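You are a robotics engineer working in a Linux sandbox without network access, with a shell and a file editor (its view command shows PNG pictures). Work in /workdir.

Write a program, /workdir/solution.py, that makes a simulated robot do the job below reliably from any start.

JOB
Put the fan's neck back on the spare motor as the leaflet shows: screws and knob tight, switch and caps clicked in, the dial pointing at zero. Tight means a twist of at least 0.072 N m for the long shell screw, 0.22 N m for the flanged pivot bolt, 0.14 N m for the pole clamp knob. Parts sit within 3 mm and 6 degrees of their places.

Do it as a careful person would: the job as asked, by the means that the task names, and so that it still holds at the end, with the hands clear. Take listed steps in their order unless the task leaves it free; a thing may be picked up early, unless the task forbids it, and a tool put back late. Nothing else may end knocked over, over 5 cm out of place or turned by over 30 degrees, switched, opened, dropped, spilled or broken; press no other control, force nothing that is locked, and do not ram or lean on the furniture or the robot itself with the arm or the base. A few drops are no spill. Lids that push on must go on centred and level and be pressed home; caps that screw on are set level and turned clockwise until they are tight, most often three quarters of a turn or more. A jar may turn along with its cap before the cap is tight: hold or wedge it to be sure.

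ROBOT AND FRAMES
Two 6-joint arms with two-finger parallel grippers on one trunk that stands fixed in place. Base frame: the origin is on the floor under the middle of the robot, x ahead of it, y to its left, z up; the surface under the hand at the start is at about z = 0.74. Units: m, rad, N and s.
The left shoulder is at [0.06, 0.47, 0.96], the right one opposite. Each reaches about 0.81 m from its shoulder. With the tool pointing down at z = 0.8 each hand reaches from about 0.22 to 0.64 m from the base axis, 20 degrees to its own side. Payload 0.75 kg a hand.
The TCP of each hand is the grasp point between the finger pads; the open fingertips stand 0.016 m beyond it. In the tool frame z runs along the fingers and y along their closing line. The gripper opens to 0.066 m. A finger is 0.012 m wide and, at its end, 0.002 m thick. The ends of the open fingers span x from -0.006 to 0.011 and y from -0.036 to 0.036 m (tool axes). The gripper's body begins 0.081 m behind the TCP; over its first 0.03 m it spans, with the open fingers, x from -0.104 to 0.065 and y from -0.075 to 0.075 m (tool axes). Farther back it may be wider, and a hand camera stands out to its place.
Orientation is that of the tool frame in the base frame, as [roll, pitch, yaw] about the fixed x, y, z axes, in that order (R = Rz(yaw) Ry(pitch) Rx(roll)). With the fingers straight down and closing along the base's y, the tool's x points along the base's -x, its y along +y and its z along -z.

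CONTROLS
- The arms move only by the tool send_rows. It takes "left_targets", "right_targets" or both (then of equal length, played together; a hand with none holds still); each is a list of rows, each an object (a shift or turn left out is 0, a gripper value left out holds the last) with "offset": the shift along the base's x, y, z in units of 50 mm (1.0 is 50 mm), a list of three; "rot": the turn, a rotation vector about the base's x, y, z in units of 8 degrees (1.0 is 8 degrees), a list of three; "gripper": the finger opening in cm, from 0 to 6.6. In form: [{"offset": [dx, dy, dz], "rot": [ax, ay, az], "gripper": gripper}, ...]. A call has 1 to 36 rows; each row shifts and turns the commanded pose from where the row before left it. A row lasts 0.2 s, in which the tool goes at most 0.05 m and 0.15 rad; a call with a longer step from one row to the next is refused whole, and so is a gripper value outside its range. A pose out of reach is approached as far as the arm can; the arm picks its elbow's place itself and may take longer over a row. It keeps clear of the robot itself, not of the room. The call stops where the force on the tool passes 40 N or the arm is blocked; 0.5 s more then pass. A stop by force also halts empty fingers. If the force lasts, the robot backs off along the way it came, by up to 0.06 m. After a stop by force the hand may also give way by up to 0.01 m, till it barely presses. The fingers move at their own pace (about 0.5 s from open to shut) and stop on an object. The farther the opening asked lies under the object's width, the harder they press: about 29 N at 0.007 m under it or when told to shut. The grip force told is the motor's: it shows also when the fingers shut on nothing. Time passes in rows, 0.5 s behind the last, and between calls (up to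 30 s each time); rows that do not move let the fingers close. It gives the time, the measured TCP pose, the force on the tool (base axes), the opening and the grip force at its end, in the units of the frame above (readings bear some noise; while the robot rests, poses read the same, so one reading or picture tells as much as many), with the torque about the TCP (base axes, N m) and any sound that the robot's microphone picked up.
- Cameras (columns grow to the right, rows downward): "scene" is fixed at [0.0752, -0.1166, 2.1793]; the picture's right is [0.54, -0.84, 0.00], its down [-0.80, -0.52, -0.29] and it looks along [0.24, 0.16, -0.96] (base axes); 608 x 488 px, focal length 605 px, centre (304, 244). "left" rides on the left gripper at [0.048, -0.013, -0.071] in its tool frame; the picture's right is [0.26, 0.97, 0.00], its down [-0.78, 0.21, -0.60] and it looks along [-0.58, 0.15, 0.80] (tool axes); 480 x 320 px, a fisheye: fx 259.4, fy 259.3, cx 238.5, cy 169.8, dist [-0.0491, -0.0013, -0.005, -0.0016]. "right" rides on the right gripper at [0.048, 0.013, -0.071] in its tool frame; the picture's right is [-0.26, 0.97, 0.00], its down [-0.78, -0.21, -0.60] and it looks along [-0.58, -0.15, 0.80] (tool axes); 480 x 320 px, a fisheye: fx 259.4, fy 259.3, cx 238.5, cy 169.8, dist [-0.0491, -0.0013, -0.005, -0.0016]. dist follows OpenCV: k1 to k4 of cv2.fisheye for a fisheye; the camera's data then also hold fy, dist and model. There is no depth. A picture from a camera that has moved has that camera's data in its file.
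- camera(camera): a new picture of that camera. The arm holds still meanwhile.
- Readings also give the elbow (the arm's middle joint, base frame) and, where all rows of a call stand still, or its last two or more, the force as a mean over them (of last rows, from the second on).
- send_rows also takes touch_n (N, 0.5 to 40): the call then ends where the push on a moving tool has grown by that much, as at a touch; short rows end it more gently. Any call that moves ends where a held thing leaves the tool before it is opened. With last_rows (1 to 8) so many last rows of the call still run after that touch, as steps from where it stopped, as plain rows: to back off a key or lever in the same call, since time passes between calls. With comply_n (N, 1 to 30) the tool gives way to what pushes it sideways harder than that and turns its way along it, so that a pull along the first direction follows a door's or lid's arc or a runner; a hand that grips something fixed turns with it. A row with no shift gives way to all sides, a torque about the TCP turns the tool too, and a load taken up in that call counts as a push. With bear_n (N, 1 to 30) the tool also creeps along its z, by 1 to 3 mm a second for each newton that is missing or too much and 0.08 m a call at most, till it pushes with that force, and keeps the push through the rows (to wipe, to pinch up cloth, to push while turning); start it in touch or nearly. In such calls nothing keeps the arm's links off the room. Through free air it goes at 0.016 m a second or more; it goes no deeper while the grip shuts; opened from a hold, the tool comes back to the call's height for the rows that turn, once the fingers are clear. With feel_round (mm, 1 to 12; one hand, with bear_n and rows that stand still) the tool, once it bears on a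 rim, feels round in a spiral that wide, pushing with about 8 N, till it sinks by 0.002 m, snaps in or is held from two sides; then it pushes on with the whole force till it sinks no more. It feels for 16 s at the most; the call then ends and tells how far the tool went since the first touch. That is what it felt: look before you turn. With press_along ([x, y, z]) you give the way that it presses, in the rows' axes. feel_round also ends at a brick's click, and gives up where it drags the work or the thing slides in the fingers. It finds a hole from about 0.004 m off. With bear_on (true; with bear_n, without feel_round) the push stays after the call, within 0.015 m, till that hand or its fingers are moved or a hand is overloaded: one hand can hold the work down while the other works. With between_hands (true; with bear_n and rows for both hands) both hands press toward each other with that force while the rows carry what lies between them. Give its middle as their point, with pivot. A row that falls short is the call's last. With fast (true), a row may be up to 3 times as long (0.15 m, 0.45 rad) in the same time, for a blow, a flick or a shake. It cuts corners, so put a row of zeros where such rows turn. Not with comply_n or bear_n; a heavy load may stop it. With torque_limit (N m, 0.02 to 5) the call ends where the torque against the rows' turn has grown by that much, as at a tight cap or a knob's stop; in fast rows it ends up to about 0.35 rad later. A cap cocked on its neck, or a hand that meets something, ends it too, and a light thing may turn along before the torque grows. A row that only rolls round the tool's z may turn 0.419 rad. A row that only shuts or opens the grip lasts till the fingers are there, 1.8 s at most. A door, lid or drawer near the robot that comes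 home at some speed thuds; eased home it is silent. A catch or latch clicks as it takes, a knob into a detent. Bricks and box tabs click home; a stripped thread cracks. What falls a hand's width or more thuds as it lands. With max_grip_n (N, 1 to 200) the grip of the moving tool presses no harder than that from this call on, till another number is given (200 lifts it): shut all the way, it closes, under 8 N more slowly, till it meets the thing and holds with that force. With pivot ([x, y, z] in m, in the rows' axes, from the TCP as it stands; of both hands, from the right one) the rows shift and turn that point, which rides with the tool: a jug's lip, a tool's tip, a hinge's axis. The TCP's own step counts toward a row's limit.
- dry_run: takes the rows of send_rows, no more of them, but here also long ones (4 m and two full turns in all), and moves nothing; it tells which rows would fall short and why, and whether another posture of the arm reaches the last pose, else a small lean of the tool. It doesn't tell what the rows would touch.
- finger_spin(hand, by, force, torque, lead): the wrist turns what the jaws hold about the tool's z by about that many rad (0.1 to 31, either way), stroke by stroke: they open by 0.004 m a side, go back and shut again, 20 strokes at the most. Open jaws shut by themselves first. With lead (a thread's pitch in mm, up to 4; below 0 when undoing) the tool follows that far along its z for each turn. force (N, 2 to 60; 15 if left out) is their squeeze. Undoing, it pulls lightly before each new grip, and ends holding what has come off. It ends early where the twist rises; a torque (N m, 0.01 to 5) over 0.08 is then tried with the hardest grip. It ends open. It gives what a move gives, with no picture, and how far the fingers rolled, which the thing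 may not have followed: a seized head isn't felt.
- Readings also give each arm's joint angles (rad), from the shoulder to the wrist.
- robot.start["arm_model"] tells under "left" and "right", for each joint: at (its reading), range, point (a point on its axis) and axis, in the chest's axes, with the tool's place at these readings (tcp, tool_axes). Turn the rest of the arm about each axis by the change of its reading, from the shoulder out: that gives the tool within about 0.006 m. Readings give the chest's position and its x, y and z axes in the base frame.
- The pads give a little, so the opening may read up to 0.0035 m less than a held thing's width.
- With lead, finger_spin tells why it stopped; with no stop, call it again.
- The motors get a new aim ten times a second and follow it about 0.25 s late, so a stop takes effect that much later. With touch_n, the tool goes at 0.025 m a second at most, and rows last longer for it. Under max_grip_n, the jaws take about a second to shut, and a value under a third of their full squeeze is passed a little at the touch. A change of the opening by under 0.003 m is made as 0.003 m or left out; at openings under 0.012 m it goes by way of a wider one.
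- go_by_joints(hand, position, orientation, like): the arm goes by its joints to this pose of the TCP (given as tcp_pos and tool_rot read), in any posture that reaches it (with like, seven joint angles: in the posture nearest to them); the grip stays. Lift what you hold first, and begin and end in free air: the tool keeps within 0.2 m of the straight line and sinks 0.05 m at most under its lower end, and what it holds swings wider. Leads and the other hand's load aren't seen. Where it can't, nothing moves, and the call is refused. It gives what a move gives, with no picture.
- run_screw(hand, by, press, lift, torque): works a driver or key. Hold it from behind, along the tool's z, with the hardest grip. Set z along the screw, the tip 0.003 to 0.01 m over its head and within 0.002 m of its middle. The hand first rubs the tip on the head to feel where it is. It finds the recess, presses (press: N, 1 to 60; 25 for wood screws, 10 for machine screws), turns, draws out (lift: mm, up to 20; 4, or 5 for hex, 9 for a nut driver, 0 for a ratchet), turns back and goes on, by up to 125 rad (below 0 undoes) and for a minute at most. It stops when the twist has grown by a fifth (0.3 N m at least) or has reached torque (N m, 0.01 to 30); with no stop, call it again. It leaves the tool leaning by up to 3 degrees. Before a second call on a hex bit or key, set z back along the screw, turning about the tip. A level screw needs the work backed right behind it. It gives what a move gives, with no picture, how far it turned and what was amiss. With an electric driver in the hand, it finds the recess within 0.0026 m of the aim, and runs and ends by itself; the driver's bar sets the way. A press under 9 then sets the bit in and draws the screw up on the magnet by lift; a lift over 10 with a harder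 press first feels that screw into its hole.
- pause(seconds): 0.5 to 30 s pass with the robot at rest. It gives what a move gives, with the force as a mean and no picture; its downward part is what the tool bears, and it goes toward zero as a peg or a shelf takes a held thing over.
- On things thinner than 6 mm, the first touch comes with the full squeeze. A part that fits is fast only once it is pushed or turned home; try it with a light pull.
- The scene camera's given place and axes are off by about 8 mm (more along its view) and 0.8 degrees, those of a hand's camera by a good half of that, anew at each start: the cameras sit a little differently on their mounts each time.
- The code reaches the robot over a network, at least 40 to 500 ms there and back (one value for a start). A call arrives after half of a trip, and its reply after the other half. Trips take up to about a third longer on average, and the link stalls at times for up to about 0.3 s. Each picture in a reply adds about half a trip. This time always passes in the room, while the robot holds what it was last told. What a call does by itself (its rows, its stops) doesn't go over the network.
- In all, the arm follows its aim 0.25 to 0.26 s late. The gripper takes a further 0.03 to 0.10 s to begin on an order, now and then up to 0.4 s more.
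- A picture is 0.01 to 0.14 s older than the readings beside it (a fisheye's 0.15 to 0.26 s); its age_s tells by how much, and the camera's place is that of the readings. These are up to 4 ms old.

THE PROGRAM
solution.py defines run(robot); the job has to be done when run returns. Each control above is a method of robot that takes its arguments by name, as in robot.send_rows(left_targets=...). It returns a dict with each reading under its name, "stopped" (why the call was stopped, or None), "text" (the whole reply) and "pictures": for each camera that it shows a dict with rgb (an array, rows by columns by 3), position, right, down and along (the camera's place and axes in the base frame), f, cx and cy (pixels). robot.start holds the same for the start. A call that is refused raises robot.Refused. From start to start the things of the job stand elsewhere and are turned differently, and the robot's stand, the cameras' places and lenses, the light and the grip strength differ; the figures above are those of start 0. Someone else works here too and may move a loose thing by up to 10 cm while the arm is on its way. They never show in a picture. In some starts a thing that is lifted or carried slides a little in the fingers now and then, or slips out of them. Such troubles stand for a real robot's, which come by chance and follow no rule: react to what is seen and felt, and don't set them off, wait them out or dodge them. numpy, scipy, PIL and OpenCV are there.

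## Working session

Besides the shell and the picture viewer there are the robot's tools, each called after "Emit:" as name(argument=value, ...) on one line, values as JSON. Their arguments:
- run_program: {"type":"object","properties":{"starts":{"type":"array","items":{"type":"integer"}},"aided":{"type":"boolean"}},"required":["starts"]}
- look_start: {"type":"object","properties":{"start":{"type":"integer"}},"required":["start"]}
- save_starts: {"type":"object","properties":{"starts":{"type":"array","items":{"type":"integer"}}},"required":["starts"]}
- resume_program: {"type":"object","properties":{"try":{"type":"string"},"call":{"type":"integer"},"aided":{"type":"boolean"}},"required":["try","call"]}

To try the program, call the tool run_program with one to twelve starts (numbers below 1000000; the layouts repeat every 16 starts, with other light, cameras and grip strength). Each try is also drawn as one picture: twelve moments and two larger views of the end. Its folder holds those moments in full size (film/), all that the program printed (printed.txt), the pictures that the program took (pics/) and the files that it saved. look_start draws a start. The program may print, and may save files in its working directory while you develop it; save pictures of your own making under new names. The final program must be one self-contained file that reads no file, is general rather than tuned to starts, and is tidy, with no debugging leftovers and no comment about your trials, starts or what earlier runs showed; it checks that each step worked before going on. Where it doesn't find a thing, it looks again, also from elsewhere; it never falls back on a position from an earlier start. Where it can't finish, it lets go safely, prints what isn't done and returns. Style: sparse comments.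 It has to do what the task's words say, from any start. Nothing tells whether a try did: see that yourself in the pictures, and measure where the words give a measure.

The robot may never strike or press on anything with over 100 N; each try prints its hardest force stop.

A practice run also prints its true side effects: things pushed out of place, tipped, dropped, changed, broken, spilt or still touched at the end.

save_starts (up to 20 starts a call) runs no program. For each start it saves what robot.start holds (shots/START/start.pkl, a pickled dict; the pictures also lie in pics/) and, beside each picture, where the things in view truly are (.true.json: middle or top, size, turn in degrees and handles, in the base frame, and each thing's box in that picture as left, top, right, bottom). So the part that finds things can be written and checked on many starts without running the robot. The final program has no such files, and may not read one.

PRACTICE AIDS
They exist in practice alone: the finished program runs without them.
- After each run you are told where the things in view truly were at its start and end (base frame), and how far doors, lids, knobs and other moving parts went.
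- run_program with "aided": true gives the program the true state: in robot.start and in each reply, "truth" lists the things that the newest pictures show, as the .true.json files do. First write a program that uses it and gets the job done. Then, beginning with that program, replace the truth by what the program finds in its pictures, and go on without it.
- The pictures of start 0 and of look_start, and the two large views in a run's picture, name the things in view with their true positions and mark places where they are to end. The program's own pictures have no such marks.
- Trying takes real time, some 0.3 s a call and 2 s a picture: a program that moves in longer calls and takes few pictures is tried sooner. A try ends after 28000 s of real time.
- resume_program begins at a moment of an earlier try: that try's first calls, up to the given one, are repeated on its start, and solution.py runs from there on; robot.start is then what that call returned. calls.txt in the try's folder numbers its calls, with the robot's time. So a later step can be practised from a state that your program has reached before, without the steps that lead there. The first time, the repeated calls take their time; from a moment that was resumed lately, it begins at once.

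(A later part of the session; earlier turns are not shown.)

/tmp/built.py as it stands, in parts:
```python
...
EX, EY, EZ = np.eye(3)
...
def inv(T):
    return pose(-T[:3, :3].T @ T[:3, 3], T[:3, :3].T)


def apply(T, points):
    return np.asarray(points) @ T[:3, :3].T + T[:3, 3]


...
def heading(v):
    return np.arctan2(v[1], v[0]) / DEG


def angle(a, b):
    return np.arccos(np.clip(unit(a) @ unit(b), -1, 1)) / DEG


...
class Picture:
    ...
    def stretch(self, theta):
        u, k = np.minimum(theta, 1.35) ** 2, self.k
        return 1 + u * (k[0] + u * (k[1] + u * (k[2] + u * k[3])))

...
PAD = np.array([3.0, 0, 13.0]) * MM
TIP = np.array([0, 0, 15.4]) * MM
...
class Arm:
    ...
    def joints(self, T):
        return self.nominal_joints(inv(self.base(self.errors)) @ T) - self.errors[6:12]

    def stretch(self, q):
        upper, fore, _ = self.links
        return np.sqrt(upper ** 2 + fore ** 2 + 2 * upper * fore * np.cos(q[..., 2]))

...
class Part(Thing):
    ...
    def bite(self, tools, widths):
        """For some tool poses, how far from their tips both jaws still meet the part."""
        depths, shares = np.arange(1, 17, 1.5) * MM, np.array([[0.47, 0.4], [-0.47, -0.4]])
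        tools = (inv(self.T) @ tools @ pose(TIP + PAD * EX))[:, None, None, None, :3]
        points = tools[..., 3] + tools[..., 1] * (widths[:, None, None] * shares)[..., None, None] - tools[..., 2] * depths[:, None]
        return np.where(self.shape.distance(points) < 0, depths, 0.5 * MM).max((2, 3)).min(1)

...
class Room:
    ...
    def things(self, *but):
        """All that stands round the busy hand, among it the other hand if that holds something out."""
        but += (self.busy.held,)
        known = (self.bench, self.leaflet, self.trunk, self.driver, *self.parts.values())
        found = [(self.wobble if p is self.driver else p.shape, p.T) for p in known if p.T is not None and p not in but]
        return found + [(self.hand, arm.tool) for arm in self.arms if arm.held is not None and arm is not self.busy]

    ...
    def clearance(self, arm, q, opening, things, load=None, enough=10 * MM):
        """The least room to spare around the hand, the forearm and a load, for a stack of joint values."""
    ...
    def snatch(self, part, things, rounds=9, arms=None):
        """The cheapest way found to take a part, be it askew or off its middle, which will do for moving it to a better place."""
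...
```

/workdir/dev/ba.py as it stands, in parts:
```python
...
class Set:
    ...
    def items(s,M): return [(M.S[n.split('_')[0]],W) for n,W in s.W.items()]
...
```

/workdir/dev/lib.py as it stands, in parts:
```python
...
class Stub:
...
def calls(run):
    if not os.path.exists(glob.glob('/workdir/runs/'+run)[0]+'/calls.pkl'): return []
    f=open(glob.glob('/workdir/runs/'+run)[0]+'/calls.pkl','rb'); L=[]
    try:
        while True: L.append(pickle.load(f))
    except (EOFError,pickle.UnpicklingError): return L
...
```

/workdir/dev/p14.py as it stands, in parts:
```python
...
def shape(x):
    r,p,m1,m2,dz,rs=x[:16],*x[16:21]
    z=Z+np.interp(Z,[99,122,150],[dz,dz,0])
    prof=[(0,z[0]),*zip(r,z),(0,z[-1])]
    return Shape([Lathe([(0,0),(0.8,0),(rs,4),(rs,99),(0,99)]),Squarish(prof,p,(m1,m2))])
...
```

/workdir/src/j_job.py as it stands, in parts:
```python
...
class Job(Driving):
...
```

View /tmp/a.png

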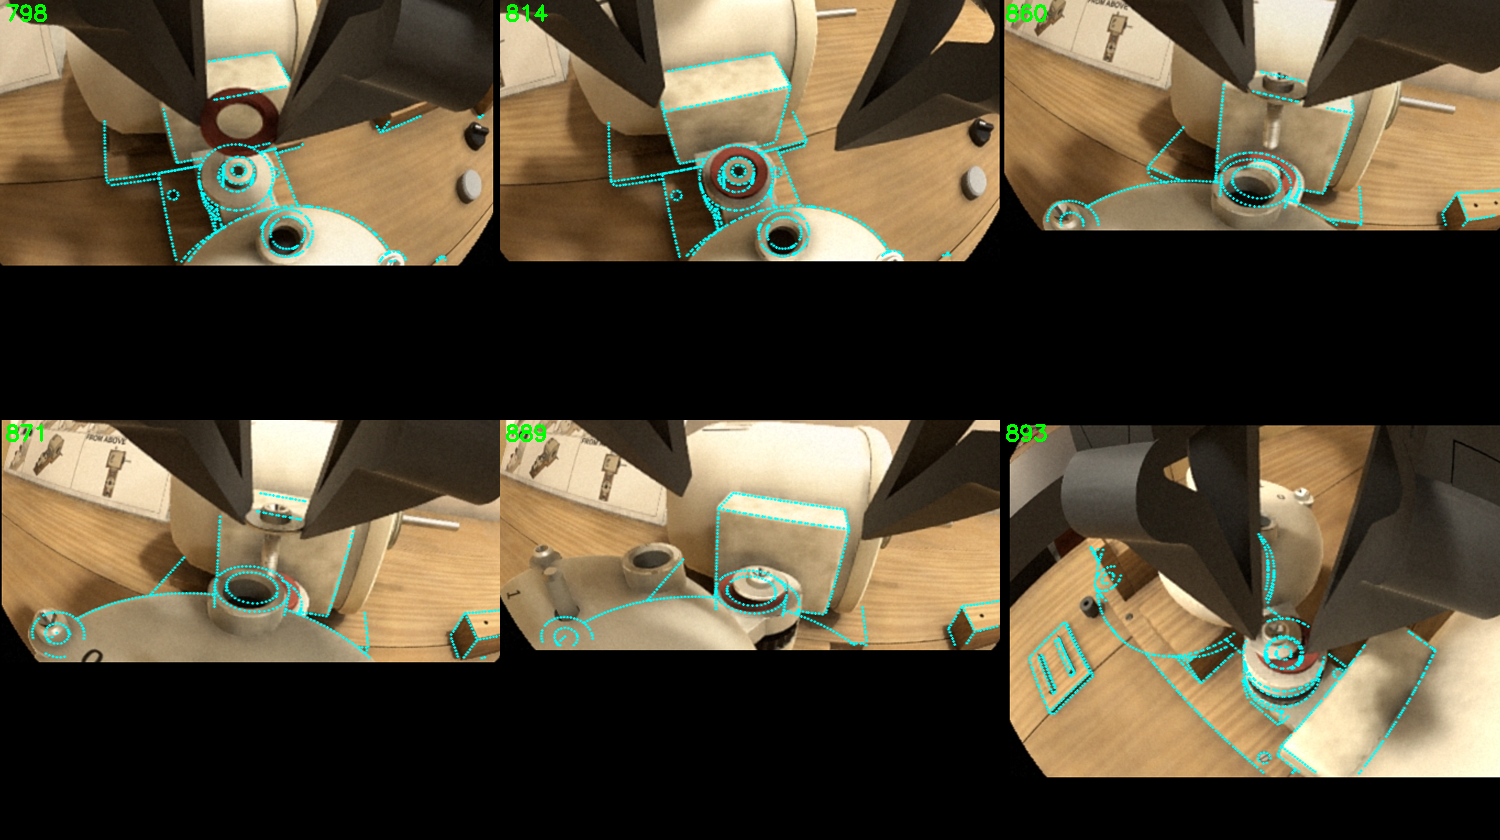

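```bash
cd /workdir; ls runs/054_start620/pics | grep png | sort -n | sed -n 24,36p | tr '\n' ' '; cat > dev/pp.py <<'E'
import cv2,glob,numpy as np,sys,os
# run first count : the run's pictures from the first-th camera call on
d='/workdir/runs/'+sys.argv[1]
fs=sorted((f for f in glob.glob(d+'/pics/*.png') if '/000_' not in f),key=lambda f:int(os.path.basename(f).split('_')[0]))
cs=[int(l.split()[0]) for l in open(d+'/calls.txt') if 'camera' in l]; print(len(fs),len(cs))
ims=[]
for f,c in zip(fs,cs):
    if c in map(int,sys.argv[2].split(',')):
        im=cv2.imread(f)[::-1,::-1].copy(); cv2.putText(im,'%d %s'%(c,f.split('/')[-1]),(5,20),0,0.6,(0,255,0),2); ims.append(im)
while len(ims)%3: ims.append(ims[0]*0)
cv2.imwrite('/tmp/a.png',np.vstack([np.hstack(ims[i:i+3]) for i in range(0,len(ims),3)]))
E
python3 dev/pp.py 054_start620 122,125,140,144,149,155
```

```text
087_left.png 091_left.png 096_left.png 102_right.png 108_left.png 116_left.png 120_left.png 144_left.png 148_left.png 164_left.png 169_left.png 175_right.png 182_right.png 183 183
```

View /tmp/a.png

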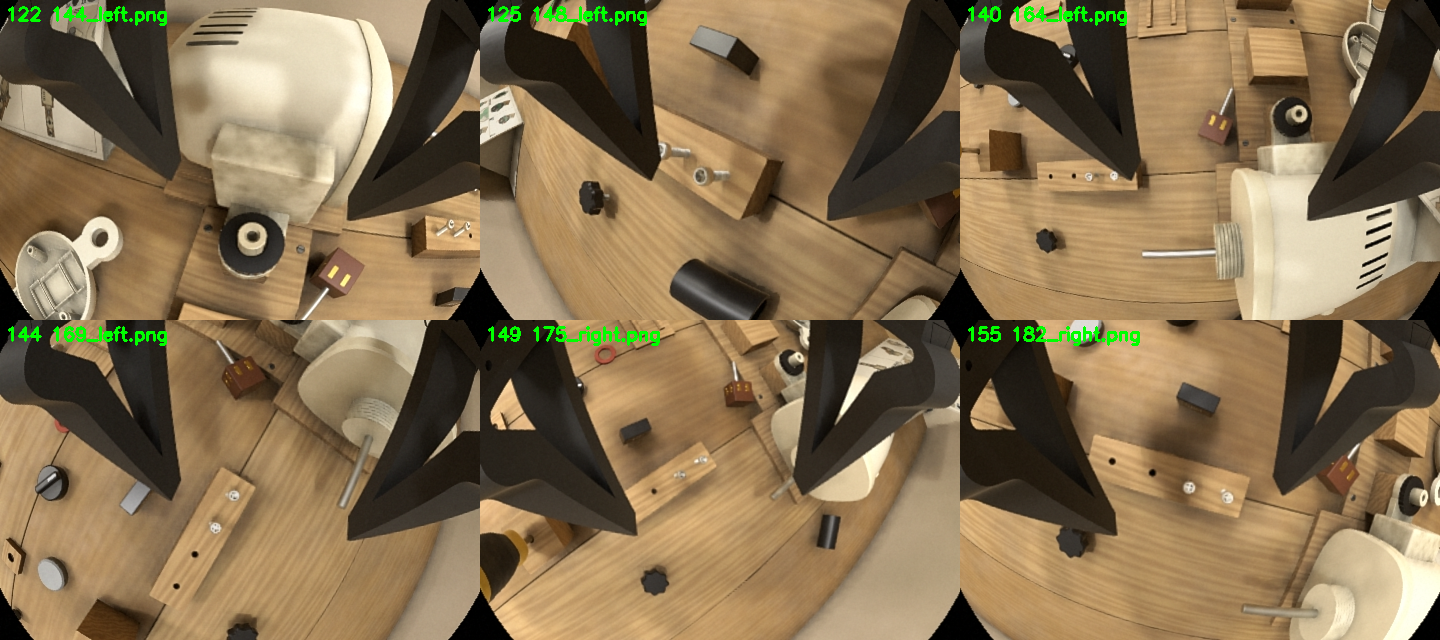

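```bash
cd /workdir; for d in runs/0[45]*_start*; do s=${d##*start}; if [ $((s%16)) = 12 ] && [ -f $d/log.txt ]; then echo == $d; W=150 dev/L $(basename $d) "STEP ring" "STEP upper" | grep -A4 "route pole sleeve" | head -7; fi; done 2>/dev/null | cut -c1-150 | tail -62
```

```text
317 497s refine pole sleeve n 100 score 0.53 moved 0.9,-0.2,0.1 -0.1,-0.0,-0.6 est-true 1.6,0.5,-0.3 tilt 90/0 yaw 74/-171.0
323 505s gripped -0.0,-0.2,-0.0 rot 0.3,0.5,-0.1 F -14.7,16.3,6.4 w 56.9 z 28.9
324 507s TEXT stopped in row 8 (left hand): the force on the tool passed its limit at 40 N (the readings are from after the stop); the commanded pose 
325 508s TROUBLE the left arm was stopped
--
360 570s route pole sleeve 0.13 left direct tilt 0 slope 0 w 32 open 39
== runs/042_start204
120 216s route pole sleeve 8.07 left via tilt 51 slope -19 w 52 open 66
123 226s refine pole sleeve n 101 score 0.69 moved 0.4,-0.4,-0.1 -0.0,-0.0,-0.4 est-true 1.4,0.1,-0.0 tilt 90/0 yaw -75/-171.0
133 237s gripped -0.1,-0.5,0.5 rot -0.1,0.5,-0.0 F -8.1,7.6,7.3 w 56.3 z 28.7
135 239s grasp pole sleeve n 162 score 0.75 moved 0.9,1.5,1.5 16.9,3.6,2.4 est-true 0.1,0.9,0.3 tilt 87/2 yaw 144/-169.0
136 245s TEXT stopped in row 4 (left hand): the force on the tool passed its limit at 40 N (the readings are from after the stop); the commanded pose 
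--
153 288s route pole sleeve 4.43 right via tilt 48 slope 5 w 52 open 61
== runs/042_start220
109 242s route pole sleeve 8.65 left via tilt 50 slope -20 w 52 open 66
112 252s refine pole sleeve n 124 score 0.77 moved 1.3,0.6,0.1 -0.2,-0.0,0.2 est-true 1.3,0.3,0.5 tilt 90/0 yaw 96/-171.0
116 259s gripped -0.4,-2.7,2.2 rot 0.1,-0.2,-0.2 F 2.3,-3.6,3.3 w 53.3 z 31.2
118 261s grasp pole sleeve n 153 score 0.76 moved 0.9,4.0,4.5 6.6,5.4,11.0 est-true -0.3,0.7,-0.5 tilt 77/18 yaw 104/-157.0
119 268s TEXT stopped in row 3 (left hand): the held thing left the tool; the commanded pose is now the measured one
--
137 312s route pole sleeve inf
== runs/043_start236
418 689s route pole sleeve 8.10 left via tilt 48 slope 22 w 52 open 66
421 710s refine pole sleeve n 196 score 0.50 moved 0.6,1.0,-0.5 0.2,0.0,0.1 est-true 0.1,0.5,0.1 tilt 89/0 yaw -78/-171.0
426 717s gripped 0.2,0.3,-1.9 rot 0.2,0.1,0.0 F -4.5,3.1,5.7 w 56.0 z 24.3
428 721s grasp pole sleeve n 262 score 0.59 moved 2.9,1.3,-0.0 17.7,10.3,4.2 est-true 0.7,0.8,0.5 tilt 93/3 yaw 104/-165.0
442 739s refine pole sleeve n 259 score 0.64 moved -4.6,2.4,0.0 -0.0,0.0,6.9 est-true 0.5,0.3,-0.1 tilt 90/71 yaw 142/-39.0
442 739s route pole sleeve 0.04 left direct tilt 0 slope 0 w 32 open 39
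445 746s refine pole sleeve n 269 score 0.53 moved 0.2,-0.4,0.6 0.0,-0.0,0.4 est-true 0.7,-0.1,0.5 tilt 90/71 yaw 142/-39.0
== runs/043_start252
303 499s route pole sleeve 7.54 left via tilt 50 slope -21 w 52 open 66
306 516s refine pole sleeve n 104 score 0.59 moved -0.2,0.4,-0.5 -0.0,-0.0,-1.1 est-true 0.0,0.9,0.0 tilt 90/0 yaw 84/-171.0
314 527s gripped 1.5,-0.6,0.1 rot 0.4,-0.3,-0.6 F -8.4,10.1,6.7 w 55.9 z 28.9
316 531s grasp pole sleeve n 138 score 0.34 moved 0.6,0.5,1.7 3.6,-0.1,-1.8 est-true 3.6,-5.1,0.1 tilt 108/16 yaw 103/-152.0
326 548s refine pole sleeve n 161 score 0.74 moved 5.5,0.0,0.0 -0.0,0.0,4.8 est-true 0.7,-0.1,-0.1 tilt 90/22 yaw -85/94.0
326 548s route pole sleeve 0.04 left direct tilt 0 slope 0 w 32 open 39
329 554s refine pole sleeve n 277 score 0.63 moved 0.4,0.2,-0.1 -0.0,0.0,0.3 est-true 1.1,0.1,-0.2 tilt 90/22 yaw -85/94.0
== runs/050_start412
315 476s route pole sleeve 8.43 left via tilt 50 slope 20 w 52 open 66
318 497s refine pole sleeve n 180 score 0.63 moved 0.3,-0.0,-0.3 0.2,0.0,-0.2 est-true 1.1,0.5,-0.3 tilt 90/0 yaw -80/-171.0
327 507s gripped -0.5,0.6,-0.8 rot -0.2,0.4,0.5 F -8.9,9.4,5.9 w 56.7 z 24.1
329 511s grasp pole sleeve n 263 score 0.46 moved 1.6,2.0,0.7 17.2,-4.0,2.3 est-true 0.2,2.0,-0.6 tilt 93/0 yaw 99/-170.0
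330 516s DROP sleeve -67.0,-182.5,127.3
--
349 559s route pole sleeve 0.17 left direct tilt 0 slope -0 w 32 open 39
== runs/051_start508
293 453s route pole sleeve 8.62 left via tilt 49 slope 19 w 52 open 66
296 476s refine pole sleeve n 185 score 0.64 moved -0.1,0.1,0.3 0.1,0.0,0.3 
302 483s gripped 0.7,-0.4,-1.9 rot 0.2,-0.1,-0.3 F -2.9,2.4,4.2 w 57.2 z 23.3
304 488s grasp pole sleeve n 260 score 0.63 moved -0.4,0.6,1.8 19.7,-2.6,2.7 
317 506s refine pole sleeve n 265 score 0.71 moved -2.1,0.9,-0.0 -0.0,0.0,0.6 
317 506s route pole sleeve 0.06 left direct tilt 0 slope -0 w 32 open 39
320 512s refine pole sleeve n 271 score 0.60 moved 0.3,-0.1,0.5 -0.0,0.0,-0.0 
== runs/052_start524
433 824s route pole sleeve 1.20 left direct tilt 1 slope 0 w 32 open 39
436 841s refine pole sleeve n 166 score 0.05 moved 1.2,0.4,0.0 -0.1,0.0,0.3 
436 841s TROUBLE the pole sleeve isn't where it was
448 862s peak 0.7,0.0,0.7 0.19
448 862s peak 0.7,0.2,0.9 0.16
--
461 900s route pole sleeve 9.12 left via tilt 52 slope 23 w 52 open 66
```

```bash
cd /workdir/dev; export OMP_NUM_THREADS=1 OPENBLAS_NUM_THREADS=1; grep -n -A3 "^def sleeve_shape" ../src/b_shapes.py; cat > q9.py <<'E'
from lib import *
def load(run,st):
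    S=pickle.load(open('/workdir/runs/%s/state_%s.pkl'%(run,st),'rb')); job=Job(Stub(S['start'])); job.bench.T=S['bench']
    for k,v in S['parts'].items(): job.parts[k].T,job.parts[k].sure,job.parts[k].fitted=v
    job.leaflet.T=S['leaflet']; job.driver.T=S['driver']
    for a,x in zip(job.arms,S['arms']): a.__dict__.update(x)
    return job
def tell(job,part,t):
    if t.arm is None: return 'none'
    w=part.widths[t.grip]; T=t.tool; L=inv(part.T)@T; q=t.arm.joints(T)
    tips=[apply(T,TIP+PAD*EX+EY*s*w/2)-apply(part.T,part.shape.middle) for s in(1,-1)]
    return 'cost %.1f %s w %.0f op %.0f tilt %.0f head %.0f slope %.0f askew %.0f bite %.1f room %.1f (own %.1f) stretch %.0f tips %s %s'%(t.cost,t.arm.side,w*1e3,t.opening*1e3,angle(T[:3,2],-EZ),heading(T[:3,2]),np.degrees(np.arcsin(T[2,1])),np.degrees(np.arccos(abs(L[2,1]))),part.bite(T[None],np.array([w]))[0]*1e3,job.clearance(t.arm,q[None],t.opening,job.things(part))[0]*1e3,job.clearance(t.arm,q[None],t.opening,[(part.shape,part.T)])[0]*1e3,t.arm.stretch(q)*1e3,(tips[0]*1e3).round(),(tips[1]*1e3).round())
if __name__=='__main__':
  for run in sys.argv[2:]:
    job=load(run,'lower'); part=job.parts[sys.argv[1]]; print(run,apply(part.T,part.shape.middle)*1e3,'axis',heading(part.T[:3,2]))
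    for i in range(3):
        print(' ',tell(job,part,job.snatch(part,job.things(part))))
    print('  R',tell(job,part,job.snatch(part,job.things(part),9,job.arms[1:])))
    print('  R-drv',tell(job,part,job.snatch(part,job.things(part,job.driver),9,job.arms[1:])))
    print('  L-sw',tell(job,part,job.snatch(part,job.things(part,job.parts['switch'],job.parts['screw1'],job.parts['screw2']),9,job.arms[:1])))
E
python q9.py sleeve 051_start508 050_start412 043_start252
```

```text
185:def sleeve_shape():
186-    half = 26.5
187-    return Shape([tube(15.9, -half, half, 13.0)])
188-
051_start508 [644.12  38.25 755.08] axis 99.54074200339562
  cost 8.8 left w 52 op 66 tilt 49 head -9 slope 19 askew 20 bite 4.0 room 0.0 (own 0.0) stretch 584 tips [ -4. -23.  10.] [-11.  26.  -7.]
  cost 8.4 left w 52 op 66 tilt 49 head -10 slope 20 askew 20 bite 4.0 room 1.1 (own 1.7) stretch 584 tips [ -3. -23.  11.] [-10.  25.  -6.]
  cost 8.8 left w 52 op 66 tilt 50 head -11 slope 19 askew 19 bite 4.0 room -0.1 (own -0.1) stretch 583 tips [ -5. -26.  10.] [-10.  22.  -7.]
  R none
  R-drv none
  L-sw cost 8.8 left w 52 op 66 tilt 56 head -7 slope -16 askew 17 bite 5.5 room -1.9 (own -0.2) stretch 579 tips [-9. 27. -8.] [ -5. -23.   7.]
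050_start412 [639.98  34.18 755.98] axis 98.86444754119428
  cost 8.2 left w 52 op 66 tilt 53 head -8 slope -18 askew 19 bite 5.5 room 1.7 (own 0.9) stretch 582 tips [-9. 26. -7.] [ -4. -24.   9.]
  cost 7.6 left w 52 op 66 tilt 51 head -9 slope -18 askew 18 bite 5.5 room 0.9 (own 1.3) stretch 583 tips [-10.  25.  -8.] [ -5. -24.   8.]
  cost 7.4 left w 52 op 65 tilt 48 head -9 slope 16 askew 17 bite 4.0 room 1.8 (own 2.2) stretch 586 tips [ -6. -25.   9.] [-11.  25.  -6.]
  R none
  R-drv none
  L-sw cost 10.4 left w 52 op 66 tilt 57 head -10 slope -20 askew 20 bite 5.5 room -0.2 (own -0.3) stretch 578 tips [-6. 21. -8.] [ -3. -28.   9.]
043_start252 [640.74  37.9  756.51] axis 99.51692061858247
  cost 7.7 left w 52 op 66 tilt 47 head -10 slope 19 askew 19 bite 5.5 room 0.8 (own 0.8) stretch 586 tips [ -3. -23.   9.] [-11.  25.  -8.]
  cost 7.3 left w 52 op 66 tilt 52 head -9 slope -20 askew 20 bite 5.5 room 1.6 (own 2.0) stretch 583 tips [-9. 22. -8.] [ -3. -26.  10.]
  cost 7.4 left w 52 op 66 tilt 48 head -9 slope 17 askew 17 bite 4.0 room 2.3 (own 2.6) stretch 585 tips [ -6. -26.   7.] [-12.  24.  -8.]
  R none
  R-drv none
  L-sw cost 7.5 left w 52 op 66 tilt 49 head -9 slope 17 askew 17 bite 5.5 room 2.5 (own 1.1) stretch 584 tips [ -5. -24.   7.] [-11.  26.  -8.]
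```

```bash
cd /workdir; ls; ls runs | tail -20; wc -l solution.py src/*; diff -r src src_054 && echo same
```

```text
cases
dev
pics
runs
shots
solution.py
src
src_031
src_033
src_034
src_035
src_037
src_038
src_040
src_040b
src_041
src_042
src_043
src_044
src_045
src_051
src_052
src_054
start0
v
052_start503
052_start517
052_start518
052_start519
052_start524
052_start527
052_start529
052_start530
052_start531
052_start533
052_start535
052_start547
053_start527
054_start607
054_start610
054_start611
054_start613
054_start615
054_start620
054_start621
  2715 solution.py
   313 src/a_geom.py
   201 src/b_shapes.py
   195 src/c_vision.py
   374 src/d_arm.py
   175 src/e_parts.py
   205 src/f_room.py
   291 src/g_hands.py
   419 src/h_search.py
   269 src/i_driver.py
   313 src/j_job.py
  5470 total
same
```

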